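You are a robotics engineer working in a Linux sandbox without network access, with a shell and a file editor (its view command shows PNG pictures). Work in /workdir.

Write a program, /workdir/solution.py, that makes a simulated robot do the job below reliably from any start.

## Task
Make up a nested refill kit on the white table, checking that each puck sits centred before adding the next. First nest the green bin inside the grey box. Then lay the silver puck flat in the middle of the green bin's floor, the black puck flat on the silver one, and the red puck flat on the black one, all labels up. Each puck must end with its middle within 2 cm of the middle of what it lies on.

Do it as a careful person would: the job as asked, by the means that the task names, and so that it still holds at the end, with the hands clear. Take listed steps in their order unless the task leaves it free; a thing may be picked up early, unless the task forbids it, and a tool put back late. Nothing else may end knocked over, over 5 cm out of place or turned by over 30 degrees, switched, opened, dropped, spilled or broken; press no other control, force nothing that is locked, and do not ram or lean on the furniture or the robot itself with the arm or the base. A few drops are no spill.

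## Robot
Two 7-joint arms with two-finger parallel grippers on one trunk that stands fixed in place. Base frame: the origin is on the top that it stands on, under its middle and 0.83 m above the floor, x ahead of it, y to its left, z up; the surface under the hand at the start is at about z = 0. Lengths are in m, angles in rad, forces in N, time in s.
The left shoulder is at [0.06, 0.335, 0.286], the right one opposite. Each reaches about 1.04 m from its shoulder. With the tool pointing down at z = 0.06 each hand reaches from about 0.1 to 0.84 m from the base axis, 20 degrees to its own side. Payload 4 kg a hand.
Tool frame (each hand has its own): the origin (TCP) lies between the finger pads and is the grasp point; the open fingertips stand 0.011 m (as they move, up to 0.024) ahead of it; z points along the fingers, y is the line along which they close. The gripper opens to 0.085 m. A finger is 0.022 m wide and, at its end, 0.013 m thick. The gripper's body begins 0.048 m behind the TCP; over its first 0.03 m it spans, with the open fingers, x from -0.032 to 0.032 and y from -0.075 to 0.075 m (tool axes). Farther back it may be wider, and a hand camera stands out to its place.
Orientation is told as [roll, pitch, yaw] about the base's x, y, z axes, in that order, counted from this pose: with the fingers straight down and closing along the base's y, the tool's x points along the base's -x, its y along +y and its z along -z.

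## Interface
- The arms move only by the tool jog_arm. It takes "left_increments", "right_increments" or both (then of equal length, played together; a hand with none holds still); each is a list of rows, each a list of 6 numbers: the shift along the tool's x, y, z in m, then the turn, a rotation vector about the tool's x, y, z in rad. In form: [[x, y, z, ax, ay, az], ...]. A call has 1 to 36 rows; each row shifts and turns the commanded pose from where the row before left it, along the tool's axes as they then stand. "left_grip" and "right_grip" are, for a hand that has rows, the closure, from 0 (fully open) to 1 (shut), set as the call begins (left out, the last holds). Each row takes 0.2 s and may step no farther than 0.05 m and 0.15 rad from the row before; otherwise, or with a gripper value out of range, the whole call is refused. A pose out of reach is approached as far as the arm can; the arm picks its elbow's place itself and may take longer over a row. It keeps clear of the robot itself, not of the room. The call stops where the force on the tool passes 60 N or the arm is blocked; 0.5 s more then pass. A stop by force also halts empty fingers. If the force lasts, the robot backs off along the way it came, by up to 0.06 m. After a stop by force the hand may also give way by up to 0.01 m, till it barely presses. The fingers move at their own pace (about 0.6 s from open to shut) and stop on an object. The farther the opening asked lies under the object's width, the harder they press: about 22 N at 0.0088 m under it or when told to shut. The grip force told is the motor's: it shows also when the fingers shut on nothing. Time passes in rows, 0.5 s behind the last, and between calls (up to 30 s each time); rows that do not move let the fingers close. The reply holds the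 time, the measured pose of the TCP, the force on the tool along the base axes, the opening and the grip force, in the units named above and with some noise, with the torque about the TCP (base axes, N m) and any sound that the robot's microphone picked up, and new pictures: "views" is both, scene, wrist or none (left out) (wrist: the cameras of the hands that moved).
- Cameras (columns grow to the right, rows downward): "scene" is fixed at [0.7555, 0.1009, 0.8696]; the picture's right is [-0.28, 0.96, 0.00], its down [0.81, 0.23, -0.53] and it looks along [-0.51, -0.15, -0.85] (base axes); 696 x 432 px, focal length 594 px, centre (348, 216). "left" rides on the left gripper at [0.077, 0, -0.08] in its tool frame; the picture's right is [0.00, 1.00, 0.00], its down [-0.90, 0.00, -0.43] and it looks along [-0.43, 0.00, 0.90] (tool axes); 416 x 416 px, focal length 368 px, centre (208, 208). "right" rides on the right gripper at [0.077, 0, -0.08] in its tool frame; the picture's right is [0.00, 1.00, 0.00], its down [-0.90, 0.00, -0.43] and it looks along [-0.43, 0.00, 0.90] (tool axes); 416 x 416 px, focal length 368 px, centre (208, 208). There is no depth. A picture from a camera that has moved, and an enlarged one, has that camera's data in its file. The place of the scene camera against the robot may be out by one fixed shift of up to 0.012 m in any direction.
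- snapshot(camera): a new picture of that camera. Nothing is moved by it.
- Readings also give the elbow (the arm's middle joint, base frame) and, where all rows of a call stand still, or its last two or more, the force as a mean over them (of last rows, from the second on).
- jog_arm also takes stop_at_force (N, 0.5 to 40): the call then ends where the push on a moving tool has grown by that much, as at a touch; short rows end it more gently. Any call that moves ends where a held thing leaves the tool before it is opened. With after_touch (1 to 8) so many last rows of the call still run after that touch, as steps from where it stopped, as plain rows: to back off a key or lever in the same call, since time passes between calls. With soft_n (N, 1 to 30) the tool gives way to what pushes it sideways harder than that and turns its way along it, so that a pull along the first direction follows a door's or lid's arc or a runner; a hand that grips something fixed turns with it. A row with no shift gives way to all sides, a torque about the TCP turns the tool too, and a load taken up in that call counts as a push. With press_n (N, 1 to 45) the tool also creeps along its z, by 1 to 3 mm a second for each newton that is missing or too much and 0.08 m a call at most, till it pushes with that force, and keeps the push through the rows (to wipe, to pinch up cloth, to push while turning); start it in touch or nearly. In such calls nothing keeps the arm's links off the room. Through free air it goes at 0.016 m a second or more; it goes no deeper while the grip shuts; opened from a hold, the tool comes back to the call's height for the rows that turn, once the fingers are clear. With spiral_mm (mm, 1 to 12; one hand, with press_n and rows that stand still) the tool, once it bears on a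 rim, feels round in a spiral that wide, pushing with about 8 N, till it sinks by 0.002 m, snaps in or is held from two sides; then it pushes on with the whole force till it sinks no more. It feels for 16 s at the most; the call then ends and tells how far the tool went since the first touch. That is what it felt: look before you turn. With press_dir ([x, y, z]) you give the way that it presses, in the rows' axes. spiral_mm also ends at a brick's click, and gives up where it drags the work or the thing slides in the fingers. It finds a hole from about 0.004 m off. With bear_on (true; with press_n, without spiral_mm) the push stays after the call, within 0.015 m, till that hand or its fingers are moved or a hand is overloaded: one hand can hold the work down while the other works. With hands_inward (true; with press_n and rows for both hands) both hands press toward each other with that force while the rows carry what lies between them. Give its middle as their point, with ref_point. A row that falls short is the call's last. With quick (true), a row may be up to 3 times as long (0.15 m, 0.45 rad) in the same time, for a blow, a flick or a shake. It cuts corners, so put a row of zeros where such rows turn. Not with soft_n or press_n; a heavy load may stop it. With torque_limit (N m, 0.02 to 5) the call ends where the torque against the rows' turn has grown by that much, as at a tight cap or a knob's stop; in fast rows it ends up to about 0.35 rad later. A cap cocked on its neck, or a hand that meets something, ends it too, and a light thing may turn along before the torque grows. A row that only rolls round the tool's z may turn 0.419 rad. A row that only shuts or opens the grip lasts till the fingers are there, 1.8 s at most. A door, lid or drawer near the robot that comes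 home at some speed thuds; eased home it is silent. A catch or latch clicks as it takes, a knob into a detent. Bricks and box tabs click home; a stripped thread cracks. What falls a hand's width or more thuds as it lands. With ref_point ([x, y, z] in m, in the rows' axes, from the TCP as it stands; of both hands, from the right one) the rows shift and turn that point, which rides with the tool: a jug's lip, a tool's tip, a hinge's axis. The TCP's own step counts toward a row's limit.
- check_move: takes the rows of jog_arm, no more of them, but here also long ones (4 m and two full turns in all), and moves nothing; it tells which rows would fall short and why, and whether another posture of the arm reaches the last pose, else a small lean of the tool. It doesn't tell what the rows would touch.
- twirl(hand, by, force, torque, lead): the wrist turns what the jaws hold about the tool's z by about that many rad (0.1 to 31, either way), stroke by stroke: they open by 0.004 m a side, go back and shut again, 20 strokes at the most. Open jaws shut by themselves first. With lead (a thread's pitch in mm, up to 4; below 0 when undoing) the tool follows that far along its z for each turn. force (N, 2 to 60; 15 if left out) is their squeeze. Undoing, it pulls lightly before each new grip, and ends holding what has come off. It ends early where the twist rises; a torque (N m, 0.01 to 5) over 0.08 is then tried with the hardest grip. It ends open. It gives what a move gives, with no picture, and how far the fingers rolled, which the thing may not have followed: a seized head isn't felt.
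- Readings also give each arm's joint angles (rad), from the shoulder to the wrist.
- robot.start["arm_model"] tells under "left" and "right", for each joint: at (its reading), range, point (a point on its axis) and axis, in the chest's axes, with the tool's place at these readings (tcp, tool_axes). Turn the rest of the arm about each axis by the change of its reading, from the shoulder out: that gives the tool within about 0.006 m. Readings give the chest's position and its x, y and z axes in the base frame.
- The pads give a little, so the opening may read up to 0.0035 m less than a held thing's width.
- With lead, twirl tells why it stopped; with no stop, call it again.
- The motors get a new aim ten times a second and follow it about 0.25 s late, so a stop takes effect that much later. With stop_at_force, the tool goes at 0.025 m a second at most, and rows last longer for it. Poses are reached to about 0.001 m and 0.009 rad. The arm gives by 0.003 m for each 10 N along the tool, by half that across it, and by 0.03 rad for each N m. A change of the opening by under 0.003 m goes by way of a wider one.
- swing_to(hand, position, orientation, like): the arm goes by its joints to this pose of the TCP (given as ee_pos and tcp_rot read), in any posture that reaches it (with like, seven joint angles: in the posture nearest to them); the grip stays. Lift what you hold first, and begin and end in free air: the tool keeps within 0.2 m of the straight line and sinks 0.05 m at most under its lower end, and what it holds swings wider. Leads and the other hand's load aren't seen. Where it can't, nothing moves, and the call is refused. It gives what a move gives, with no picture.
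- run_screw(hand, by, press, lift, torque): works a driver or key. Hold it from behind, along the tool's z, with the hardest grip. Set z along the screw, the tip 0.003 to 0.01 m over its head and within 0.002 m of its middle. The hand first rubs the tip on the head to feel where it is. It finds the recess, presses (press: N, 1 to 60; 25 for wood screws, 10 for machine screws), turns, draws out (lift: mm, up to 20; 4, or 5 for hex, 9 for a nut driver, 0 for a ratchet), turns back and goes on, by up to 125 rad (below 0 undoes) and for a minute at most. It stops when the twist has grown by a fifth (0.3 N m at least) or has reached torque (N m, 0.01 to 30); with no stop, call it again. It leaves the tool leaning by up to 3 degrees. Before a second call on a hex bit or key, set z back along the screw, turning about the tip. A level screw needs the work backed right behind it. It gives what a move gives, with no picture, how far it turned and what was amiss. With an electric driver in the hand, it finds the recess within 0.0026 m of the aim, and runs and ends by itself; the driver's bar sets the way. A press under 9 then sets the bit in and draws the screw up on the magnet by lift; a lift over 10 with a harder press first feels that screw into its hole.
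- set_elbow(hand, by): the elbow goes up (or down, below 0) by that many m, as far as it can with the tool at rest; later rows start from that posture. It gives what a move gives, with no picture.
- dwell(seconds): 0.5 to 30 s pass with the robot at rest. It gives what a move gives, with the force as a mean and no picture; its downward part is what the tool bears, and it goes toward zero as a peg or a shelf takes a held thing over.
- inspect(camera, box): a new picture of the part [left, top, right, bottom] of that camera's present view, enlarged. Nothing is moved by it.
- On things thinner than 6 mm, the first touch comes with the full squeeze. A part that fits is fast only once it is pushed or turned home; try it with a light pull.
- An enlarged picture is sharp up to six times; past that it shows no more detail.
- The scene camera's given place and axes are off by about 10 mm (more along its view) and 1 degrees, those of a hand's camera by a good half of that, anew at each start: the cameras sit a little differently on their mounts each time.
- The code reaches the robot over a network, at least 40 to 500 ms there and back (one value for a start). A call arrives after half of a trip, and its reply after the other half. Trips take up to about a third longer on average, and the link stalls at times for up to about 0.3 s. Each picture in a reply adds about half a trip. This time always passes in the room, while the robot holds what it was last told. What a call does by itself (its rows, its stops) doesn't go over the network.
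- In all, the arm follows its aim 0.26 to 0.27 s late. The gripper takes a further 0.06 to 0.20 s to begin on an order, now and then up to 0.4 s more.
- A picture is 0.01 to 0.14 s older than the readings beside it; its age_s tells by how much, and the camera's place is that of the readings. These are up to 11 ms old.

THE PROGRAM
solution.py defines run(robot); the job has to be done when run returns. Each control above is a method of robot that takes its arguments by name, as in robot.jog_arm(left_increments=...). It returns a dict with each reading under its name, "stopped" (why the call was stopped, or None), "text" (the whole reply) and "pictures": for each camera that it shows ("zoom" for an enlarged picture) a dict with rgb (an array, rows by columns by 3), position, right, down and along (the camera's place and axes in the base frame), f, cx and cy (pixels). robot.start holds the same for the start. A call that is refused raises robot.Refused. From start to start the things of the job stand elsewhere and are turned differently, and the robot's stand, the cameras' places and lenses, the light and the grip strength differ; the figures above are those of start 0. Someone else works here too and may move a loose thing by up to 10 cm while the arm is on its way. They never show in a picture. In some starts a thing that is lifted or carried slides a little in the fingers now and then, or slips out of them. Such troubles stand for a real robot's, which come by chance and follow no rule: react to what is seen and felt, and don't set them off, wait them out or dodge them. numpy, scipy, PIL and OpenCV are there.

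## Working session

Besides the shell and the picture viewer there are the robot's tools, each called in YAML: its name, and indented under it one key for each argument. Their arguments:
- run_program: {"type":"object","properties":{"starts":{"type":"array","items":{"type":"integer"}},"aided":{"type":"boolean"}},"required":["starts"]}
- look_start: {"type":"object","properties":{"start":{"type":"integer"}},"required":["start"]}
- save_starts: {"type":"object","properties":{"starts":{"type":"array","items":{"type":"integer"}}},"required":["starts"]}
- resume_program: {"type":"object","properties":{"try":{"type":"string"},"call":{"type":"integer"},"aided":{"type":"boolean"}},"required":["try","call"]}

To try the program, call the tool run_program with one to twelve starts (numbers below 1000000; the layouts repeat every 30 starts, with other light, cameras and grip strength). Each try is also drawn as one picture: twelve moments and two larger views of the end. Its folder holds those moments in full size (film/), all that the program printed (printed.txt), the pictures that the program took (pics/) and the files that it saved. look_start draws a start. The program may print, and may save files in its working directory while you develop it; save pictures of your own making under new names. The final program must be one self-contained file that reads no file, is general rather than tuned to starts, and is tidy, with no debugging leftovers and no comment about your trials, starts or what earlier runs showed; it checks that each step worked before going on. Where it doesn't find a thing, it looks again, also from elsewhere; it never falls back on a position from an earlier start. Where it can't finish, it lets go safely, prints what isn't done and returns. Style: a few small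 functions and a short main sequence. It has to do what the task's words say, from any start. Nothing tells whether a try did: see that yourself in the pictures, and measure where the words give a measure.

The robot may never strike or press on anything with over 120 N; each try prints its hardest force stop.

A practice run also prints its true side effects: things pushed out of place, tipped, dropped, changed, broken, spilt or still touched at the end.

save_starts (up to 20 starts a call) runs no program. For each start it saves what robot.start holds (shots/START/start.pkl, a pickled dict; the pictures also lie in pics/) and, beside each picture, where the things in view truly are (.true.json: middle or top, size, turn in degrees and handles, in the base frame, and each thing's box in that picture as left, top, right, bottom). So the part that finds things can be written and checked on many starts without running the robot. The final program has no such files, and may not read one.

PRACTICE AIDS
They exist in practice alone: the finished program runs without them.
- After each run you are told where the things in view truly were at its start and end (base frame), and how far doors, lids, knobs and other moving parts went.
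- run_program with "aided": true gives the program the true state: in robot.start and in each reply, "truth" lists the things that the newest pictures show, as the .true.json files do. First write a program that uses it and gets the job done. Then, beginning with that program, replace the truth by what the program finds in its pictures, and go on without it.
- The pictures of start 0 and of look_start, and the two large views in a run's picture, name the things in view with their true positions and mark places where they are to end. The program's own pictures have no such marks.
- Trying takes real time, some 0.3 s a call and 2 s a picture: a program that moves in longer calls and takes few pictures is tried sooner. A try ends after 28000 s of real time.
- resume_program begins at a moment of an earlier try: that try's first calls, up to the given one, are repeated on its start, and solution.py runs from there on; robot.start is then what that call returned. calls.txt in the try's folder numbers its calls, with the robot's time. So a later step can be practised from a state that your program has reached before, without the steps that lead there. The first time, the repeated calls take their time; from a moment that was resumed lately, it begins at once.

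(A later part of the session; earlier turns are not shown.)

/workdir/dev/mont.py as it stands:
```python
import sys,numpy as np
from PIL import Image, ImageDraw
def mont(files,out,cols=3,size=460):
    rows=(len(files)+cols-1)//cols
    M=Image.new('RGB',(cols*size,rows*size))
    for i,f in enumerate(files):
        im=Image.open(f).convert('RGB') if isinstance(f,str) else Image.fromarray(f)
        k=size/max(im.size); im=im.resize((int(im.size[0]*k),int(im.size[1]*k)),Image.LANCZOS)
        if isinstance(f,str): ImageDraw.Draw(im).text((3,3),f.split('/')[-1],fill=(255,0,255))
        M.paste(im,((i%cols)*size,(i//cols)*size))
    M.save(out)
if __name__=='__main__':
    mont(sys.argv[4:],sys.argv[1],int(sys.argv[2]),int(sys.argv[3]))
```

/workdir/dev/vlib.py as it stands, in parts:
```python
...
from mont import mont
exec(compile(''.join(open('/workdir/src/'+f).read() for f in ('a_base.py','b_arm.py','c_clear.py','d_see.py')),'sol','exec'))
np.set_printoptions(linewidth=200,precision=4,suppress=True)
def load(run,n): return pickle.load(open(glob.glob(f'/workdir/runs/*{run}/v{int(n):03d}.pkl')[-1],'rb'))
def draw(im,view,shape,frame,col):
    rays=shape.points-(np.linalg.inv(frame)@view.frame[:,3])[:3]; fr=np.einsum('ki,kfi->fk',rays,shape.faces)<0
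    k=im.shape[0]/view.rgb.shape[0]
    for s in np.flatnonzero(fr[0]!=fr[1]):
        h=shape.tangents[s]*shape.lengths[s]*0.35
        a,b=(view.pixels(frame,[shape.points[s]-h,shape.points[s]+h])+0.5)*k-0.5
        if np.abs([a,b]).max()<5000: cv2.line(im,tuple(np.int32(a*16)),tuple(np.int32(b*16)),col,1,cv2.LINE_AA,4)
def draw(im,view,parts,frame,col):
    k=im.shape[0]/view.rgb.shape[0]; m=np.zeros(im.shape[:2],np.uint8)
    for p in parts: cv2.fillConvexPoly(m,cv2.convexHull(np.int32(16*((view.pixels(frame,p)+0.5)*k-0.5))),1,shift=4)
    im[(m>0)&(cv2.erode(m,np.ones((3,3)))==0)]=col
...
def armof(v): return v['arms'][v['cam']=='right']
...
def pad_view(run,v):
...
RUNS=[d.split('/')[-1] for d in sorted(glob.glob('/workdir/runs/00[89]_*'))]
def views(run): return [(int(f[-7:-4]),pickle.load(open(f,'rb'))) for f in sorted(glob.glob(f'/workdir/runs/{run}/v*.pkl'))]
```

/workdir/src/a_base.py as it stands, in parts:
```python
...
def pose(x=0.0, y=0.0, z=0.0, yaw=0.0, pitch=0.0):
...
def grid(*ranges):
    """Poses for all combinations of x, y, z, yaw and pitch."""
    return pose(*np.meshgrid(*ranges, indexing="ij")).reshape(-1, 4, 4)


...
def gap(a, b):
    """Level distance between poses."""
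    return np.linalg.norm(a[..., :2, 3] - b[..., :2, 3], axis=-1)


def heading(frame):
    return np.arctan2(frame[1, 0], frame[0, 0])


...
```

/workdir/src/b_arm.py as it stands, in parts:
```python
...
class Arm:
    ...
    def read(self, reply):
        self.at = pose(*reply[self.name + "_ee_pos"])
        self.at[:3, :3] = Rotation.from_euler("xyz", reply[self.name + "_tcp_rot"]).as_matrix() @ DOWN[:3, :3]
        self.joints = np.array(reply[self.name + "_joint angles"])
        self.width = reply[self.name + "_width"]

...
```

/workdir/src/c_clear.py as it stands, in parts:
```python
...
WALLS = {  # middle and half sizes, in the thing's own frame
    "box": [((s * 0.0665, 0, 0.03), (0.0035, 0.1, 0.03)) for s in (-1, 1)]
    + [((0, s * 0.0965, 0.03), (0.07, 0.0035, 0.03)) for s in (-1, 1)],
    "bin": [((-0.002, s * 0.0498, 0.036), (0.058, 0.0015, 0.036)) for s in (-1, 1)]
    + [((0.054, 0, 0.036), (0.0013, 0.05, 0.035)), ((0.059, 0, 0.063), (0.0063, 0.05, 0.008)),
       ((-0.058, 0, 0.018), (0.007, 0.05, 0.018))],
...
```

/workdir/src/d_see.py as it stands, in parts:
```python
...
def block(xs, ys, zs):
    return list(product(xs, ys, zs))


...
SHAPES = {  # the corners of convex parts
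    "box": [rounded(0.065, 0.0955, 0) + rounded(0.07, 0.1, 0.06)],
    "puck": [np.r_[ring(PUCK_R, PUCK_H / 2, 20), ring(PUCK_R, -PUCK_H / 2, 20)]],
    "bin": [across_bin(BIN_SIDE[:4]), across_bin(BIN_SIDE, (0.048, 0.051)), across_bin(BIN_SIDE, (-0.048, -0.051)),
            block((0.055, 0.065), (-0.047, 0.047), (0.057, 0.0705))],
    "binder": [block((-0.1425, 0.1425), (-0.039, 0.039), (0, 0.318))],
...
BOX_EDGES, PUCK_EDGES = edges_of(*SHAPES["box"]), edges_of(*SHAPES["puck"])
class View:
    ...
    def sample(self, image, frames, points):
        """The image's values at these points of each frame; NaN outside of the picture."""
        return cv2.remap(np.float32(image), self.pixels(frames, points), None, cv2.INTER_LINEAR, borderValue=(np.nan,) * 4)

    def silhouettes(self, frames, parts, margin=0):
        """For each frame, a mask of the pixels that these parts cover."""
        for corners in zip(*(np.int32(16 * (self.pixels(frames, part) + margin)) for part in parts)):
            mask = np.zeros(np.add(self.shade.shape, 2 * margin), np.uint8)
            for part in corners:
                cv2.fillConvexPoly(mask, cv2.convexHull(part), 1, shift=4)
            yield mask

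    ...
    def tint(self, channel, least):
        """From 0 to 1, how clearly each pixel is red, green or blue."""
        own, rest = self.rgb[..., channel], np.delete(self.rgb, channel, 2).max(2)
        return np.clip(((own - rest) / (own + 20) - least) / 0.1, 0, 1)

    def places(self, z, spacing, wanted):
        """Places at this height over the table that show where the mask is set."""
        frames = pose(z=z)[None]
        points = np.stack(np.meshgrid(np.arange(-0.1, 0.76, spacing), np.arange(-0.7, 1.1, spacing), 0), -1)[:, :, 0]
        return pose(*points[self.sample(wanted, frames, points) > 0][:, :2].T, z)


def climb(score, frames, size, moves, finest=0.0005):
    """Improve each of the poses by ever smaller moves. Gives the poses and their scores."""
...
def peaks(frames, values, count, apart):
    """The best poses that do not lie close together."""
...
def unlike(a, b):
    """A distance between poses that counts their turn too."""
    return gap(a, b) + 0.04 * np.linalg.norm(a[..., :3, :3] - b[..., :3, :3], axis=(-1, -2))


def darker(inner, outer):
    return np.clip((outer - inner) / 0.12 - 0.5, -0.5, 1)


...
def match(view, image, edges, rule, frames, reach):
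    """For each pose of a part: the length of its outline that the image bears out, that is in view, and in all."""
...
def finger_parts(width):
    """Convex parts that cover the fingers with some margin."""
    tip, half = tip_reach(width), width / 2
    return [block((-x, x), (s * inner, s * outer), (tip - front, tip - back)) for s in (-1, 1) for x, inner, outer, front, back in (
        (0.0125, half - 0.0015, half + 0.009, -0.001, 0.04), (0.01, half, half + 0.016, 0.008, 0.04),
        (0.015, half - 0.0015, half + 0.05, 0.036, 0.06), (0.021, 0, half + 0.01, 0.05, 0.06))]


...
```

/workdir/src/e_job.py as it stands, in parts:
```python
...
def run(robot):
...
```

View /workdir/dev/m.png

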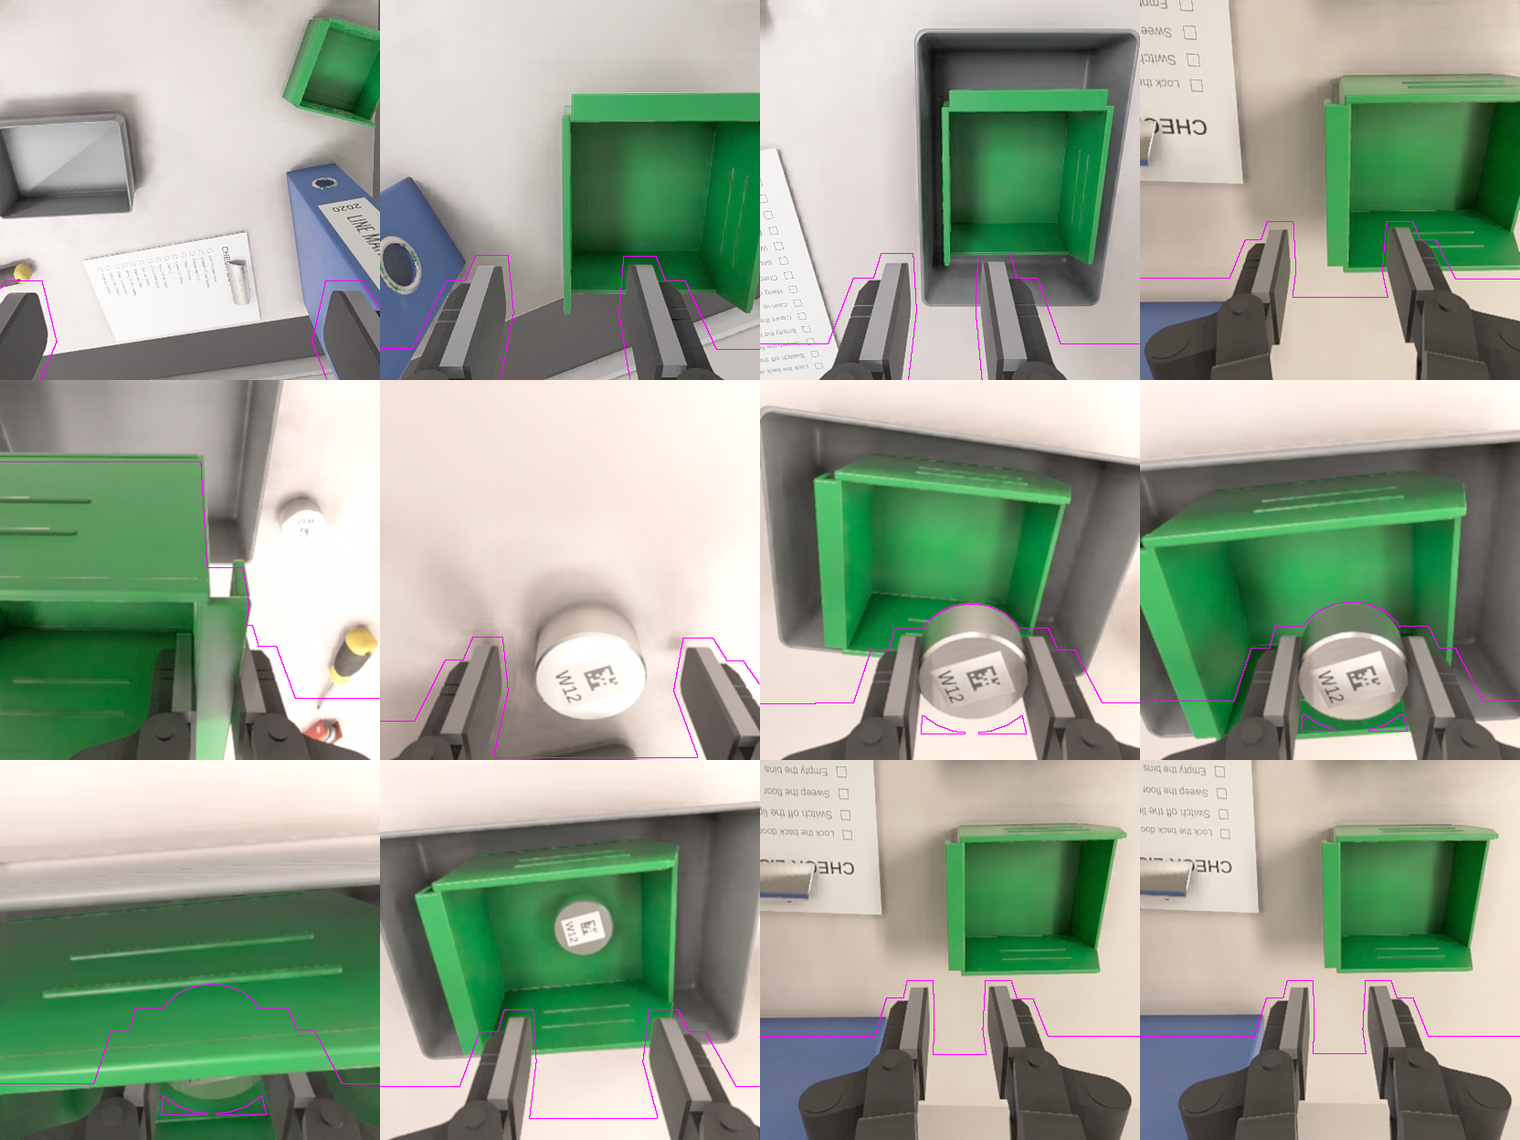

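```bash
cd /workdir; export OMP_NUM_THREADS=1 OPENBLAS_NUM_THREADS=1; sed -i 's/(0.015, half - 0.0015, half + 0.05, 0.036, 0.06), (0.021, 0, half + 0.01, 0.05, 0.06))/(0.014, half, half + 0.04, 0.038, 0.06), (0.02, 0, half + 0.01, 0.055, 0.06))/' src/d_see.py
cat > src/d_find.py <<'E'


# ---------------------------------------------------------------- finding things

def strayed(frames, known):
    """A slight preference for the known pose, to settle what a part view leaves open."""
    return 0 if known is None else np.minimum(unlike(frames, known), 0.05)


def fit_silhouette(view, parts, colour, z, known):
    """The pose in which the parts cover most of this colour and little else, with its purity and its share in view."""
    weights = np.float32(np.where(view.hidden, 0, 2 * colour - 1))
    spots = view.places(z + 0.5 * np.concatenate(parts)[:, 2].max(), 0.01, np.ones_like(colour))
    mass = view.sample(cv2.blur(colour, (41, 41)), spots, np.zeros((1, 3)))[:, 0] if len(spots) else np.zeros(0)
    seeds = (peaks(spots, mass - 0.2, 2, 0.12)[:, None] @ grid(0, 0, 0, np.radians(np.arange(0, 360, 30)), 0)).reshape(-1, 4, 4)
    if not len(seeds):
        return None, 0, 0, 0
    if known is not None:
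        seeds = np.concatenate([seeds, known[None]])
    seeds[:, 2, 3] = z

    def score(frames, _):
        sums = [cv2.mean(weights, mask)[0] * cv2.countNonZero(mask) for mask in view.silhouettes(frames, parts)]
        return sums / colour.sum() - 0.2 * strayed(frames, known)

    frames, values = climb(score, seeds, 0.016, level_moves, 0.005)
    frames, values = climb(score, frames[np.argsort(-values)[:4]], 0.004, level_moves, 0.0004)
    best = frames[values.argmax()]
    mask = next(view.silhouettes(best[None], parts)) > 0
    blob = ndimage.binary_fill_holes(colour > 0.5) & ~view.hidden
    labels, _ = ndimage.label(blob)
    blob = np.isin(labels, labels[mask & blob]); mask &= ~view.hidden
    return best, (mask & blob).sum() / max((mask | blob).sum(), 1), mask.sum() / max(next(view.silhouettes(best[None], parts, 400)).sum(), 1), mask.sum()


def find_box(view, known):
    covered = cv2.dilate(np.uint8(view.hidden | (view.tint(1, 0.08) + view.tint(2, 0.1) > 0.5)), np.ones((5, 5)))
    image = np.where(covered, np.nan, view.shade)
    spots = view.places(0.03, 0.015, ~view.hidden)
    if known is not None:
        spots = np.concatenate([spots, known @ grid(*[np.arange(-0.105, 0.11, 0.015)] * 2, 0, 0, 0)])
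    seeds = (spots[:, None] @ grid(0, 0, 0, np.radians(np.arange(0, 180, 15)), 0)).reshape(-1, 4, 4)
    seeds[:, 2, 3] = 0

    def score(frames, reach):
        return match(view, image, BOX_EDGES, darker, frames, max(reach, 0.002))[0] - 0.3 * strayed(frames, known)

    frames, values = climb(score, seeds[np.argsort(-score(seeds, 0.01))[:30]], 0.008, level_moves, 0.0004)
    best = frames[values.argmax()]
    return best, match(view, image, BOX_EDGES, darker, best[None], 0.003)[:, 0]
E
sed -i "s/'d_see.py')/'d_see.py','d_find.py')/" dev/vlib.py
cat > dev/t6.py <<'E'
exec(open('/workdir/dev/vlib.py').read())
from multiprocessing import Pool
def job(run):
    L=[]
    for n,v in views(run):
        if v['cam']=='scene' or not (n<5 or v['held']=='bin' or n in (12,13)): continue
        view=pad_view(run,v); t=time.time(); tr=v['out'].get('box',v['known'].get('box'))
        known=None if n<5 else pose(0.006,-0.005,0,0.01)@v['known']['box']
        f,q=find_box(view,known)
        a=(np.degrees(heading(f)-heading(tr))+90)%180-90; e=(f-tr)[:2,3]*1000
        L.append(f"{run[4:]}:{n} z{armof(v)[0][2,3]:.2f} {v['held'] or ''} len {q[0]:.2f} q {q[0]/max(q[1],1e-3):.2f} share {q[1]/q[2]:.2f} err {e[0]:.0f} {e[1]:.0f} {a:.0f} {time.time()-t:.1f}s"+(' FALSE' if np.hypot(*e)>20 else ''))
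    return L
with Pool(2) as p: R=sum(p.map(job,RUNS),[])
print('\n'.join(sorted([r for r in R if 'FALSE' in r],key=lambda r:-float(r.split('len ')[1].split()[0]))[:14]))
print('\n'.join(r for r in R if 'FALSE' not in r))
print([r.split()[0] for r in R if 'FALSE' in r and ' bin ' in r])
E
python dev/t6.py
```

```text
start42:2 z0.43  len 0.48 q 0.89 share 0.79 err -25 24 -0 0.9s FALSE
start37:2 z0.43  len 0.31 q 0.78 share 0.59 err -22 7 1 1.0s FALSE
start26:15 z0.15 bin len 0.28 q 0.94 share 0.45 err 19 12 2 0.3s FALSE
start26:0 z0.43  len 0.26 q 0.85 share 0.46 err 21 -1 2 1.1s FALSE
start42:3 z0.43  len 0.26 q 0.92 share 0.45 err 281 191 -82 0.7s FALSE
start47:10 z0.15 bin len 0.25 q 0.99 share 0.39 err -24 37 -88 0.4s FALSE
start26:4 z0.43  len 0.23 q 0.35 share 1.00 err -28 554 3 0.9s FALSE
start37:3 z0.43  len 0.23 q 0.39 share 0.90 err 89 679 -0 1.0s FALSE
start0:3 z0.43  len 0.22 q 0.46 share 0.70 err -12 577 20 1.0s FALSE
start54:11 z0.08 bin len 0.22 q 1.00 share 0.37 err 26 -24 89 0.3s FALSE
start41:1 z0.43  len 0.21 q 0.33 share 1.00 err 268 -1033 -60 1.0s FALSE
start26:3 z0.43  len 0.20 q 0.43 share 0.68 err 30 549 2 1.1s FALSE
start32:19 z0.08 bin len 0.19 q 1.00 share 0.31 err -26 32 89 0.3s FALSE
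start47:3 z0.43  len 0.19 q 0.54 share 0.53 err -38 764 -75 0.7s FALSE
start0:0 z0.43  len 0.42 q 1.00 share 0.63 err 1 1 -0 0.9s
start0:2 z0.43  len 0.55 q 0.82 share 0.97 err -4 10 -0 0.9s
start0:12 z0.21 bin len 0.28 q 1.00 share 0.45 err 4 5 1 0.4s
start0:13 z0.15 bin len 0.22 q 1.00 share 0.36 err 5 4 -0 0.3s
start1:0 z0.43  len 0.40 q 0.83 share 0.75 err -5 -1 -1 0.9s
start1:2 z0.43  len 0.35 q 0.78 share 0.67 err 1 13 -1 1.2s
start1:9 z0.21 bin len 0.13 q 0.88 share 0.24 err -5 -18 0 0.5s
start1:12 z0.21  len 0.28 q 0.93 share 0.47 err 2 3 -1 0.5s
start26:2 z0.43  len 0.63 q 0.93 share 1.00 err 4 4 1 0.8s
start26:14 z0.21 bin len 0.14 q 1.00 share 0.21 err 2 -7 1 0.4s
start26:16 z0.08 bin len 0.16 q 0.86 share 0.29 err -6 -3 1 0.3s
start32:0 z0.43  len 0.63 q 0.94 share 1.00 err -10 2 -0 1.1s
start32:17 z0.21 bin len 0.28 q 1.00 share 0.44 err 4 -2 0 0.5s
start32:18 z0.15 bin len 0.21 q 1.00 share 0.33 err -0 -2 0 0.4s
start33:0 z0.43  len 0.23 q 0.98 share 0.35 err -9 4 -1 1.1s
start33:2 z0.43  len 0.63 q 0.93 share 1.00 err 2 2 0 0.8s
start33:3 z0.43  len 0.20 q 0.98 share 0.31 err -2 4 -3 1.0s
start33:13 z0.21 bin len 0.34 q 1.00 share 0.51 err 2 1 1 0.4s
start33:14 z0.14 bin len 0.26 q 1.00 share 0.40 err 1 3 1 0.4s
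start33:15 z0.08 bin len 0.20 q 0.95 share 0.33 err -2 7 -0 0.3s
start35:0 z0.43  len 0.52 q 0.90 share 0.84 err 4 1 0 1.2s
start35:2 z0.43  len 0.39 q 0.90 share 0.65 err -8 8 0 1.0s
start35:9 z0.21 bin len 0.12 q 1.00 share 0.18 err 0 4 1 0.4s
start35:12 z0.21  len 0.26 q 1.00 share 0.38 err 2 1 -1 0.7s
start35:13 z0.15  len 0.30 q 1.00 share 0.50 err 4 -1 1 0.5s
start37:0 z0.43  len 0.62 q 0.92 share 1.00 err -11 -4 0 1.0s
start37:9 z0.21 bin len 0.21 q 0.94 share 0.36 err -14 10 2 0.4s
start37:10 z0.14 bin len 0.18 q 0.88 share 0.33 err -4 5 1 0.4s
start37:12 z0.21  len 0.43 q 1.00 share 0.67 err -5 1 0 0.4s
start38:0 z0.43  len 0.37 q 0.82 share 0.70 err -2 1 1 1.0s
start38:2 z0.43  len 0.42 q 0.88 share 0.70 err -6 6 0 0.9s
start38:9 z0.21 bin len 0.25 q 0.91 share 0.40 err 0 1 -0 0.5s
start38:10 z0.15 bin len 0.26 q 1.00 share 0.39 err -0 -0 1 0.3s
start38:11 z0.08 bin len 0.13 q 0.65 share 0.30 err -2 -1 1 0.3s
start38:12 z0.21  len 0.25 q 0.93 share 0.40 err 2 3 -1 0.5s
start38:13 z0.15  len 0.13 q 0.89 share 0.24 err 2 -6 -1 0.5s
start41:2 z0.43  len 0.24 q 0.85 share 0.42 err 5 -10 -3 1.0s
start41:3 z0.43  len 0.51 q 0.76 share 1.00 err 1 -10 1 0.7s
start41:4 z0.43  len 0.50 q 0.77 share 1.00 err 2 -1 0 1.0s
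start41:9 z0.21 bin len 0.26 q 0.93 share 0.44 err 3 -1 1 0.5s
start41:10 z0.15 bin len 0.25 q 1.00 share 0.41 err 4 -9 -0 0.4s
start41:11 z0.21 bin len 0.27 q 0.94 share 0.44 err 3 0 1 0.5s
start41:12 z0.15 bin len 0.25 q 0.99 share 0.41 err 5 -7 1 0.4s
start41:13 z0.21 bin len 0.26 q 0.91 share 0.45 err 4 -1 1 0.5s
start41:14 z0.14 bin len 0.25 q 0.99 share 0.41 err 6 -7 1 0.5s
start41:20 z0.21 bin len 0.27 q 0.95 share 0.44 err 3 -1 2 0.3s
start41:21 z0.15 bin len 0.25 q 0.99 share 0.41 err 5 -7 1 0.4s
start41:22 z0.08 bin len 0.21 q 1.00 share 0.32 err -1 -2 1 0.4s
start42:0 z0.43  len 0.40 q 0.83 share 0.75 err -3 -1 -1 1.2s
start42:9 z0.21 bin len 0.30 q 0.99 share 0.48 err 1 -2 1 0.4s
start42:10 z0.16 bin len 0.23 q 1.00 share 0.36 err 1 -3 -0 0.4s
start42:12 z0.21  len 0.46 q 1.00 share 0.72 err 1 -2 2 0.6s
start42:13 z0.15  len 0.06 q 0.98 share 0.11 err 0 2 1 0.5s
start47:0 z0.43  len 0.61 q 0.93 share 1.00 err 2 -4 0 1.1s
start47:2 z0.43  len 0.24 q 0.80 share 0.45 err -8 10 -9 0.7s
start47:9 z0.21 bin len 0.24 q 0.85 share 0.45 err -1 -2 0 0.5s
start47:11 z0.08 bin len 0.21 q 1.00 share 0.32 err -1 1 1 0.4s
start47:12 z0.21  len 0.40 q 1.00 share 0.63 err -0 -0 1 0.5s
start48:0 z0.43  len 0.32 q 0.94 share 0.52 err -5 -6 -0 1.1s
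start48:2 z0.43  len 0.62 q 0.91 share 1.00 err -11 6 0 1.0s
start48:3 z0.43  len 0.17 q 0.87 share 0.29 err -11 -3 3 0.9s
start48:10 z0.15 bin len 0.11 q 0.83 share 0.21 err -5 5 -5 0.5s
start48:12 z0.21  len 0.30 q 1.00 share 0.47 err -2 -1 1 0.5s
start54:2 z0.43  len 0.28 q 0.98 share 0.42 err -5 -1 -0 0.9s
start54:3 z0.43  len 0.63 q 0.94 share 1.00 err -3 -4 0 0.9s
start54:4 z0.43  len 0.66 q 1.00 share 1.00 err 3 -6 0 1.0s
start54:9 z0.21 bin len 0.16 q 0.50 share 0.48 err -2 -4 -0 0.4s
start54:10 z0.15 bin len 0.25 q 0.91 share 0.41 err -5 6 1 0.4s
start54:13 z0.15  len 0.13 q 1.00 share 0.21 err 3 3 -4 0.3s
['start0:14', 'start1:10', 'start1:11', 'start26:9', 'start26:15', 'start32:19', 'start35:10', 'start35:11', 'start37:11', 'start41:15', 'start42:11', 'start47:10', 'start48:9', 'start48:11', 'start54:11']
```

```bash
cd /workdir; export OMP_NUM_THREADS=1 OPENBLAS_NUM_THREADS=1; cat > dev/t7.py <<'E'
exec(open('/workdir/dev/vlib.py').read())
ims=[]
for a in sys.argv[1:]:
    run,n=a.split(':'); run='start'+run; n=int(n)
    v=load(run,n); view=pad_view(run,v); im=v['pic']['rgb'].copy(); tr=v['out'].get('box',v['known'].get('box'))
    known=None if n<5 else pose(0.006,-0.005,0,0.01)@v['known']['box']
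    f,q=find_box(view,known); draw(im,view,SHAPES['box'],tr,(0,255,255)); draw(im,view,SHAPES['box'],f,(255,0,0)); cv2.putText(im,a,(3,14),0,0.5,(255,0,255)); ims.append(im)
mont(ims,'/workdir/dev/m.png',4,380)
E
python dev/t7.py 42:2 37:2 26:0 42:3 26:15 47:10 1:9 37:9 26:9 48:9 35:10 54:9
```

```text
(no output)
```

View /workdir/dev/m.png

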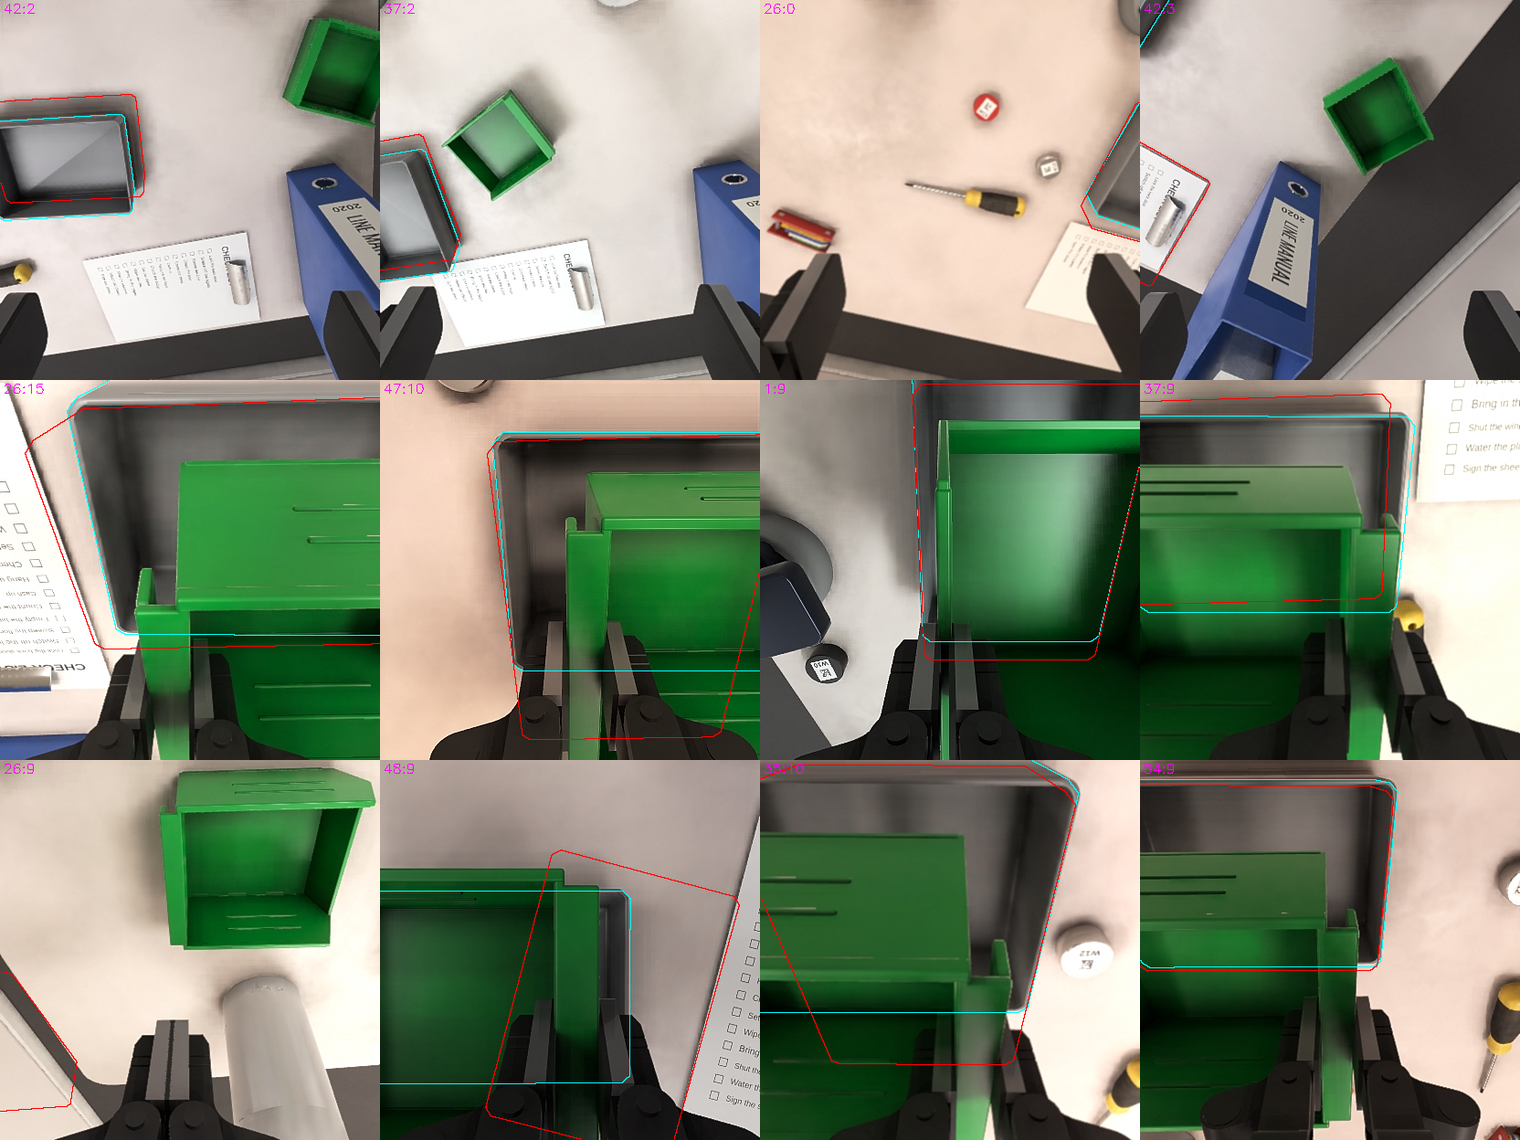

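```bash
cd /workdir; export OMP_NUM_THREADS=1 OPENBLAS_NUM_THREADS=1; python - <<'E'
s=open('src/d_see.py').read()
s=s.replace("return np.clip((outer - inner) / 0.12 - 0.5, -0.5, 1)","return 1.3 * np.tanh(np.maximum(outer - inner, 0) / 0.3) - 0.3")
open('src/d_see.py','w').write(s)
s=open('src/d_find.py').read()
s=s.replace("[0] - 0.3 * strayed(frames, known)","[0] - strayed(frames, known)")
s=s.replace("image = np.where(covered, np.nan, view.shade)","image = np.where(covered, np.nan, np.minimum(view.shade, np.percentile(view.shade, 80) - 0.1))")
s=s.replace("np.radians(np.arange(0, 180, 15)), 0)","np.radians(np.arange(-90, 90, 15)) + (0 if known is None else heading(known)), 0)")
s=s.replace("known @ grid(*[np.arange(-0.105, 0.11, 0.015)] * 2, 0, 0, 0)","grid(*(at + np.arange(-0.105, 0.11, 0.015) for at in known[:2, 3]), 0, 0, 0)")
open('src/d_find.py','w').write(s)
s=open('dev/t6.py').read()
s=s.replace("e=(f-tr)[:2,3]*1000","e=(np.linalg.inv(tr)@f)[:2,3]*1000").replace("R=sum(p.map(job,RUNS),[])","R=[r for r in sum(p.map(job,RUNS),[]) if 'z0.08' not in r]")
s=s.replace("print('\\n'.join(r for r in R if 'FALSE' not in r))","print(' | '.join(r.replace('start','').replace('share ','').replace('len ','')[:-5] for r in R if 'FALSE' not in r))")
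open('dev/t6.py','w').write(s)
E
python dev/t6.py
```

```text
start0:3 z0.43  len 0.23 q 0.50 share 0.70 err -535 -217 21 0.8s FALSE
start26:15 z0.15 bin len 0.21 q 0.69 share 0.45 err -12 18 2 0.4s FALSE
start47:1 z0.43  len 0.18 q 0.48 share 0.57 err -562 236 14 0.8s FALSE
start47:3 z0.43  len 0.18 q 0.55 share 0.48 err 245 -725 -74 0.6s FALSE
start26:0 z0.43  len 0.17 q 0.64 share 0.42 err 282 552 -90 0.8s FALSE
start26:3 z0.43  len 0.17 q 0.39 share 0.68 err -549 13 2 0.9s FALSE
start32:3 z0.43  len 0.17 q 0.42 share 0.61 err 763 133 10 0.7s FALSE
start38:3 z0.43  len 0.17 q 0.51 share 0.52 err -269 583 -67 0.7s FALSE
start42:1 z0.43  len 0.17 q 0.64 share 0.40 err 549 -454 8 0.6s FALSE
start0:1 z0.43  len 0.16 q 0.56 share 0.45 err 290 680 -69 0.7s FALSE
start26:1 z0.43  len 0.16 q 0.51 share 0.48 err 790 568 -90 0.7s FALSE
start37:3 z0.43  len 0.16 q 0.43 share 0.57 err -674 -223 2 0.7s FALSE
start47:2 z0.43  len 0.16 q 0.50 share 0.51 err -383 -493 15 0.6s FALSE
start48:1 z0.43  len 0.16 q 0.61 share 0.40 err 830 274 75 0.8s FALSE
0:0 z0.43  0.36 q 0.85 0.63 err -0 -2 -1 | 0:2 z0.43  0.42 q 0.64 0.97 err -9 -7 -0 | 0:12 z0.21 bin 0.20 q 0.71 0.45 err -5 2 1 | 0:13 z0.15 bin 0.16 q 0.72 0.36 err 1 2 1 | 1:0 z0.43  0.31 q 0.63 0.75 err 2 2 -1 | 1:2 z0.43  0.25 q 0.58 0.65 err 3 -6 -1 | 1:9 z0.21 bin 0.06 q 0.44 0.22 err -0 2 0 | 1:10 z0.16 bin 0.11 q 0.86 0.20 err -1 -7 -0 | 1:12 z0.21  0.27 q 0.86 0.50 err -1 -3 -2 | 1:13 z0.15  0.05 q 0.75 0.10 err -1 3 -1 | 26:2 z0.43  0.41 q 0.60 1.00 err -4 1 1 | 26:12 z0.14  0.00 q 0.00 0.00 err 3 5 1 | 26:13 z0.07  0.00 q 0.00 0.00 err 3 5 1 | 26:14 z0.21 bin 0.12 q 0.97 0.18 err 5 -1 1 | 32:0 z0.43  0.36 q 0.54 1.00 err -3 13 1 | 32:12 z0.07  0.00 q 0.00 0.00 err -1 -7 1 | 32:17 z0.21 bin 0.28 q 0.99 0.44 err 1 -1 -0 | 32:18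 z0.15 bin 0.21 q 0.99 0.33 err 2 0 1 | 33:0 z0.43  0.15 q 0.66 0.34 err -6 -4 0 | 33:2 z0.43  0.44 q 0.66 1.00 err 0 2 0 | 33:12 z0.07  0.00 q 0.00 0.00 err 4 4 1 | 33:13 z0.21 bin 0.33 q 0.98 0.50 err -2 -0 -1 | 33:14 z0.14 bin 0.26 q 0.99 0.39 err -4 -1 0 | 35:0 z0.43  0.37 q 0.65 0.84 err -1 4 0 | 35:2 z0.43  0.29 q 0.68 0.65 err -7 -6 -1 | 35:9 z0.21 bin 0.12 q 0.98 0.18 err -7 -1 -2 | 35:10 z0.15 bin 0.12 q 0.85 0.21 err 4 -1 0 | 35:12 z0.21  0.19 q 0.99 0.29 err -2 -1 -0 | 35:13 z0.15  0.25 q 0.86 0.51 err -2 2 -2 | 37:0 z0.43  0.43 q 0.63 1.00 err 5 -9 0 | 37:2 z0.43  0.23 q 0.70 0.49 err 3 -2 1 | 37:9 z0.21 bin 0.15 q 0.68 0.36 err -9 -3 1 | 37:10 z0.14 bin 0.18 q 0.76 0.38 err -8 -4 1 | 37:12 z0.21  0.39 q 0.90 0.67 err -0 -4 -0 | 37:13 z0.15  0.02 q 0.50 0.05 err -1 4 0 | 38:0 z0.43  0.29 q 0.64 0.70 err -4 -0 -0 | 38:2 z0.43  0.27 q 0.57 0.70 err -7 4 0 | 38:9 z0.21 bin 0.22 q 0.88 0.37 err 0 2 -0 | 38:10 z0.15 bin 0.23 q 0.96 0.37 err -3 1 1 | 38:12 z0.21  0.24 q 0.87 0.40 err 1 3 -1 | 38:13 z0.15  0.10 q 0.78 0.21 err 5 -1 -1 | 41:2 z0.43  0.18 q 0.62 0.43 err 6 3 0 | 41:3 z0.43  0.34 q 0.51 1.00 err 9 -1 1 | 41:4 z0.43  0.40 q 0.63 1.00 err 2 6 1 | 41:9 z0.21 bin 0.19 q 0.64 0.47 err 1 3 1 | 41:10 z0.15 bin 0.22 q 0.90 0.38 err 2 -0 1 | 41:11 z0.21 bin 0.19 q 0.66 0.44 err 1 3 2 | 41:12 z0.15 bin 0.22 q 0.90 0.38 err 2 0 1 | 41:13 z0.21 bin 0.20 q 0.69 0.45 err 1 1 1 | 41:14 z0.14 bin 0.21 q 0.90 0.38 err 2 0 1 | 41:20 z0.21 bin 0.17 q 0.61 0.44 err 1 3 1 | 41:21 z0.15 bin 0.22 q 0.91 0.38 err 2 -0 1 | 42:0 z0.43  0.28 q 0.59 0.75 err -0 -1 -2 | 42:2 z0.43  0.26 q 0.49 0.80 err -5 14 -0 | 42:9 z0.21 bin 0.28 q 0.99 0.44 err -2 -1 0 | 42:10 z0.16 bin 0.22 q 1.00 0.36 err -1 -0 -0 | 42:11 z0.09 bin 0.09 q 0.80 0.20 err 1 12 -0 | 42:12 z0.21  0.44 q 0.95 0.72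 err 1 -1 2 | 42:13 z0.15  0.04 q 0.77 0.08 err 3 0 -2 | 47:0 z0.43  0.37 q 0.57 1.00 err 1 4 -0 | 47:9 z0.21 bin 0.22 q 0.78 0.45 err 1 3 0 | 47:10 z0.15 bin 0.21 q 0.95 0.36 err 1 1 0 | 47:12 z0.21  0.36 q 0.93 0.61 err 0 3 1 | 47:13 z0.15  0.11 q 0.98 0.19 err 1 5 1 | 48:0 z0.43  0.21 q 0.57 0.54 err 4 -5 -0 | 48:2 z0.43  0.43 q 0.64 1.00 err -8 -9 0 | 48:9 z0.21 bin 0.10 q 0.96 0.15 err 1 -2 1 | 48:10 z0.15 bin 0.11 q 0.96 0.19 err 1 -2 1 | 48:12 z0.21  0.29 q 0.97 0.47 err 0 -3 1 | 48:13 z0.15  0.00 q 0.00 0.00 err 3 5 1 | 54:2 z0.43  0.14 q 0.58 0.37 err 1 -8 -0 | 54:3 z0.43  0.43 q 0.64 1.00 err 6 -3 0 | 54:4 z0.43  0.49 q 0.75 1.00 err 4 2 0 | 54:9 z0.21 bin 0.22 q 0.66 0.50 err -7 -2 1 | 54:10 z0.15 bin 0.18 q 0.64 0.41 err -7 -2 1 | 54:12 z0.21  0.25 q 0.48 0.76 err 4 -2 0 | 54:13 z0.15  0.09 q 0.94 0.16 err 1 -2 1
['start1:11', 'start26:9', 'start26:15']
```

```bash
cd /workdir; export OMP_NUM_THREADS=1 OPENBLAS_NUM_THREADS=1; sed -i 's/return best, match(view, image, BOX_EDGES, darker, best\[None\], 0.003)\[:, 0\]/return best, [match(view, image, BOX_EDGES, darker, best[None], r)[:, 0] for r in (0.003, 0.006, 0.01)]/' src/d_find.py
cat > dev/t6.py <<'E'
exec(open('/workdir/dev/vlib.py').read())
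from multiprocessing import Pool
def job(run):
    L=[]
    for n,v in views(run):
        if v['cam']=='scene' or not n<5: continue
        view=pad_view(run,v); t=time.time(); tr=v['out'].get('box',v['known'].get('box'))
        f,Q=find_box(view,None)
        a=(np.degrees(heading(f)-heading(tr))+90)%180-90; e=(np.linalg.inv(tr)@f)[:2,3]*1000
        L.append((np.hypot(*e)>20,Q[1][0],f"{run[9:]}:{n} "+' '.join(f'{q[0]:.2f}/{q[0]/max(q[1],1e-3):.2f}' for q in Q)))
    return L
with Pool(2) as p: R=sorted(sum(p.map(job,RUNS),[]),reverse=True)
print('FALSE',' | '.join([r[2] for r in R if r[0]][:12])); print('TRUE',' | '.join(r[2] for r in R if not r[0]))
E
python dev/t6.py
```

```text
FALSE 26:4 0.12/0.23 0.26/0.48 0.29/0.54 | 0:3 0.23/0.50 0.23/0.50 0.24/0.56 | 54:1 0.15/0.33 0.19/0.43 0.19/0.44 | 26:0 0.17/0.64 0.17/0.65 0.18/0.66 | 37:3 0.16/0.43 0.17/0.45 0.21/0.55 | 47:2 0.16/0.50 0.17/0.55 0.17/0.56 | 26:1 0.16/0.51 0.17/0.55 0.17/0.56 | 42:1 0.17/0.64 0.17/0.64 0.17/0.64 | 33:3 0.15/0.45 0.16/0.48 0.19/0.56 | 0:1 0.16/0.56 0.16/0.56 0.16/0.60 | 47:3 0.18/0.55 0.16/0.49 0.17/0.53 | 41:1 0.14/0.24 0.16/0.26 0.15/0.25
TRUE 54:4 0.49/0.75 0.60/0.92 0.63/0.96 | 54:3 0.43/0.64 0.57/0.84 0.62/0.92 | 32:0 0.36/0.54 0.54/0.80 0.60/0.89 | 47:0 0.37/0.57 0.48/0.74 0.58/0.88 | 37:0 0.43/0.63 0.46/0.68 0.52/0.77 | 33:2 0.44/0.66 0.45/0.67 0.52/0.78 | 41:4 0.40/0.63 0.44/0.68 0.49/0.75 | 35:0 0.37/0.65 0.44/0.79 0.48/0.86 | 26:2 0.41/0.60 0.43/0.65 0.46/0.68 | 48:2 0.43/0.64 0.41/0.60 0.51/0.75 | 41:3 0.34/0.51 0.38/0.57 0.48/0.75 | 0:0 0.36/0.85 0.37/0.91 0.37/0.92 | 38:0 0.29/0.64 0.34/0.77 0.38/0.87 | 1:0 0.31/0.63 0.33/0.67 0.37/0.80 | 35:2 0.29/0.68 0.30/0.69 0.33/0.81 | 42:0 0.28/0.59 0.28/0.61 0.32/0.74 | 42:2 0.26/0.49 0.26/0.48 0.33/0.63 | 0:2 0.42/0.64 0.26/0.43 0.34/0.62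 | 48:0 0.21/0.57 0.24/0.72 0.27/0.80 | 54:2 0.14/0.58 0.18/0.74 0.20/0.83 | 37:2 0.23/0.70 0.18/0.56 0.24/0.80 | 33:0 0.15/0.66 0.16/0.71 0.17/0.77 | 41:2 0.18/0.62 0.16/0.56 0.21/0.79 | 38:2 0.27/0.57 0.15/0.31 0.30/0.62 | 1:2 0.25/0.58 0.12/0.29 0.29/0.66
```

```bash
cd /workdir; export OMP_NUM_THREADS=1 OPENBLAS_NUM_THREADS=1; cat > dev/t8.py <<'E'
exec(open('/workdir/dev/vlib.py').read())
from multiprocessing import Pool
def job(run):
    L=[]
    for n,v in views(run):
        if v['cam']=='scene' or v['held']=='bin': continue
        T=armof(v)[0]; tr=v['out'].get('bin',v['known'].get('bin'))
        if n>=5 and (gap(T,tr)>0.13 or (T[2,3]<0.075 and v['held'])): continue
        view=pad_view(run,v); t=time.time()
        known=None if n<5 else pose(0.006,-0.005,0,0.01)@v['known']['bin']
        green=view.tint(1,0.08); box=v['known']['box']; inbox=gap(tr,box)<0.05
        if inbox:
            walls=[block(*[(m-h,m+h) for m,h in zip(*w)]) for w in WALLS['box'] if np.dot((np.linalg.inv(box)@view.frame)[:2,3]-w[0][:2],w[0][:2])>0]
            if walls: view.hidden|=(next(view.silhouettes(box[None],walls))>0)&(green<0.5)
        f,pur,share,px=fit_silhouette(view,SHAPES['bin'],green,0.004*inbox,known)
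        if f is None:
            if n>=5: L.append((n<5,99,f'{run[9:]}:{n} none'))
            continue
        a=(np.degrees(heading(f)-heading(tr))+180)%360-180; e=(np.linalg.inv(tr)@f)[:2,3]*1000
        L.append((n<5,np.hypot(*e)+abs(a),f"{run[9:]}:{n} z{T[2,3]:.2f} {v['held'] or ''} p{pur:.2f} s{share:.2f} e {e[0]:.0f} {e[1]:.0f} {a:.0f}",pur,share,e,time.time()-t))
    return L
with Pool(2) as p: R=sorted(sum(p.map(job,RUNS),[]),key=lambda r:-r[1])
print('LOOKOUT',' | '.join(r[2] for r in R if r[0]))
C=[r for r in R if not r[0]]
print('CLOSE',len(C),' | '.join(r[2] for r in C[:40]))
G=[r for r in C if r[1]<10]
print('low purity',' | '.join(r[2] for r in sorted(G,key=lambda r:r[3])[:12])); print('low share',' | '.join(r[2] for r in sorted(G,key=lambda r:r[4])[:8]))
print(np.mean([r[5] for r in G],0),np.std([r[5] for r in G],0),np.mean([r[6] for r in G]))
E
time python dev/t8.py
```

```text
LOOKOUT 42:1 z0.43  p0.88 s0.11 e 1102 498 -75 | 48:1 z0.43  p0.78 s0.29 e 695 -990 -65 | 35:1 z0.43  p0.65 s0.36 e 1142 -267 -26 | 47:1 z0.43  p0.40 s0.94 e 987 -271 169 | 32:1 z0.43  p0.38 s0.92 e 56 1076 -80 | 33:1 z0.43  p0.41 s0.91 e 27 -1043 112 | 38:1 z0.43  p0.38 s0.93 e 973 152 -165 | 1:1 z0.43  p0.85 s0.32 e -567 -937 48 | 54:1 z0.43  p0.41 s1.00 e 562 -795 -141 | 54:0 z0.43  p0.41 s1.00 e 545 -772 -157 | 41:0 z0.43  p0.41 s1.00 e -35 -930 168 | 0:1 z0.43  p0.67 s0.35 e 989 -38 -94 | 26:1 z0.43  p0.38 s0.93 e -996 -94 9 | 37:1 z0.43  p0.50 s0.53 e -751 388 146 | 41:1 z0.43  p0.00 s0.00 e -187 -846 100 | 0:4 z0.43  p0.86 s0.02 e 1 24 -5 | 48:4 z0.43  p0.98 s1.00 e 5 -10 -0 | 48:2 z0.43  p0.99 s0.86 e -10 -3 -0 | 48:3 z0.43  p0.98 s1.00 e -4 -10 -0 | 54:3 z0.43  p0.99 s0.32 e -5 -7 -0 | 33:4 z0.43  p0.98 s0.48 e 4 5 2 | 37:3 z0.43  p0.99 s0.32 e -7 -1 1 | 37:2 z0.43  p0.97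 s1.00 e -6 2 0 | 37:0 z0.43  p0.98 s0.21 e 0 6 0 | 1:4 z0.43  p0.99 s0.32 e -2 5 -1 | 54:4 z0.43  p0.96 s1.00 e 0 -6 0 | 41:3 z0.43  p0.99 s0.60 e -3 -3 1 | 0:2 z0.43  p0.98 s1.00 e -4 -2 0 | 42:2 z0.43  p0.98 s0.88 e 0 -4 -1 | 33:3 z0.43  p0.98 s1.00 e 5 -0 -0 | 0:3 z0.43  p0.98 s1.00 e -2 -3 1 | 47:4 z0.43  p0.98 s0.50 e 1 3 -0 | 1:2 z0.43  p0.97 s1.00 e 3 0 -1 | 26:3 z0.43  p0.98 s1.00 e 2 -3 0 | 33:2 z0.43  p0.99 s1.00 e 1 -3 1 | 35:4 z0.43  p0.99 s0.86 e 1 -3 -0 | 38:4 z0.43  p0.97 s0.13 e 2 -1 -1 | 38:3 z0.43  p0.98 s0.88 e 1 -2 1 | 1:3 z0.43  p0.98 s1.00 e 2 1 -0 | 26:4 z0.43  p0.99 s0.45 e 2 -2 0 | 47:2 z0.43  p0.97 s1.00 e 2 -2 0 | 47:3 z0.43  p0.97 s1.00 e 3 1 -0 | 35:2 z0.43  p0.98 s1.00 e -3 1 -0 | 35:3 z0.43  p0.98 s1.00 e -2 -1 -0 | 41:4 z0.43  p0.98 s1.00 e 2 0 1 | 42:3 z0.43  p0.97 s1.00 e 2 -2 -0 | 42:4 z0.43  p0.98 s1.00 e 1 2 -0 | 38:2 z0.43  p0.98 s1.00 e -1 -2 -0 | 26:2 z0.43  p0.98 s1.00 e -1 -1 1 | 32:4 z0.43  p0.97 s1.00 e 1 1 -0 | 32:2 z0.43  p0.98 s1.00 e -1 0 -0 | 32:3 z0.43  p0.98 s1.00 e -1 -0 -0
CLOSE 195 26:29 z0.15 black p0.95 s0.81 e 0 -7 0 | 26:30 z0.12 black p0.96 s0.71 e -0 -5 0 | 26:22 z0.15 silver p0.96 s0.75 e 1 -5 0 | 35:54 z0.15  p0.95 s0.96 e 1 -4 1 | 35:51 z0.15 red p0.95 s0.87 e 0 -4 1 | 48:36 z0.15 red p0.95 s0.82 e -1 -4 -1 | 35:52 z0.14 red p0.95 s0.84 e 0 -4 -0 | 41:19 z0.07  p0.97 s0.40 e -1 -3 1 | 41:46 z0.14 red p0.99 s0.83 e -2 3 -1 | 26:8 z0.07  p0.98 s0.48 e -1 -3 1 | 47:20 z0.10 silver p0.98 s0.60 e -0 -3 1 | 41:48 z0.15  p0.99 s0.81 e -2 2 -1 | 41:41 z0.15  p0.99 s0.81 e -2 3 -0 | 41:39 z0.12 black p0.99 s0.77 e -2 3 -1 | 41:38 z0.15 black p0.99 s0.81 e -3 3 -0 | 32:20 z0.21  p0.96 s0.93 e -0 3 -1 | 33:27 z0.15 black p0.99 s0.95 e -1 -3 1 | 37:23 z0.15  p0.97 s0.91 e -3 -1 0 | 26:23 z0.10 silver p0.96 s0.60 e -1 -3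 0 | 48:12 z0.21  p0.95 s0.84 e -2 3 0 | 37:12 z0.21  p0.96 s1.00 e -3 -1 -1 | 41:31 z0.15 silver p0.97 s0.69 e 2 -2 0 | 26:32 z0.15  p0.94 s0.95 e -1 -3 1 | 26:13 z0.07  p0.98 s0.46 e -2 -2 1 | 33:28 z0.12 black p0.99 s0.86 e -1 -3 1 | 41:45 z0.15 red p0.99 s0.81 e -2 2 -0 | 48:35 z0.15 red p0.95 s0.86 e 0 -3 -0 | 33:30 z0.15  p0.99 s0.99 e -1 -2 1 | 37:6 z0.21  p0.98 s1.00 e -1 2 1 | 32:39 z0.14 red p0.94 s0.66 e 2 3 -0 | 41:8 z0.07  p0.97 s0.42 e -0 -3 0 | 54:30 z0.15 red p0.95 s0.91 e 1 2 -1 | 32:41 z0.15  p0.97 s0.89 e 1 3 -0 | 54:24 z0.12 black p0.99 s0.82 e -1 3 -0 | 47:19 z0.15 silver p0.98 s0.74 e -1 -2 1 | 42:17 z0.10 silver p0.99 s0.66 e -1 2 1 | 54:16 z0.15 silver p0.95 s0.92 e -0 2 -1 | 42:24 z0.12 black p0.98 s0.76 e -1 3 0 | 32:15 z0.14  p0.99 s0.82 e -0 2 -1 | 38:7 z0.14  p0.99 s0.81 e -1 2 -1
low purity 35:47 z0.22  p0.84 s0.36 e -1 -2 0 | 47:26 z0.15 black p0.88 s0.71 e -0 0 0 | 47:27 z0.12 black p0.90 s0.67 e -0 0 0 | 35:53 z0.08 red p0.92 s0.47 e -0 1 0 | 37:27 z0.15 black p0.93 s0.68 e 1 -2 0 | 37:34 z0.15 red p0.93 s0.67 e 1 -1 0 | 37:35 z0.14 red p0.93 s0.65 e 1 -1 0 | 1:12 z0.21  p0.93 s1.00 e 0 -1 0 | 26:32 z0.15  p0.94 s0.95 e -1 -3 1 | 32:38 z0.15 red p0.94 s0.67 e 1 3 -0 | 48:38 z0.15  p0.94 s0.96 e 0 -2 1 | 32:39 z0.14 red p0.94 s0.66 e 2 3 -0
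low share 32:8 z0.07  p0.97 s0.08 e -0 1 -0 | 48:8 z0.07  p0.99 s0.34 e -1 2 1 | 35:47 z0.22  p0.84 s0.36 e -1 -2 0 | 47:8 z0.07  p0.98 s0.38 e -0 -2 0 | 32:16 z0.07  p0.99 s0.38 e -1 2 -1 | 0:11 z0.07  p0.99 s0.39 e -1 -1 0 | 38:8 z0.07  p0.97 s0.40 e -1 2 -0 | 41:19 z0.07  p0.97 s0.40 e -1 -3 1
[-0.0958  0.078 ] [1.026  1.8859] 0.6886404159741524
real	1m25.333s
user	2m39.074s
sys	0m0.596s
```

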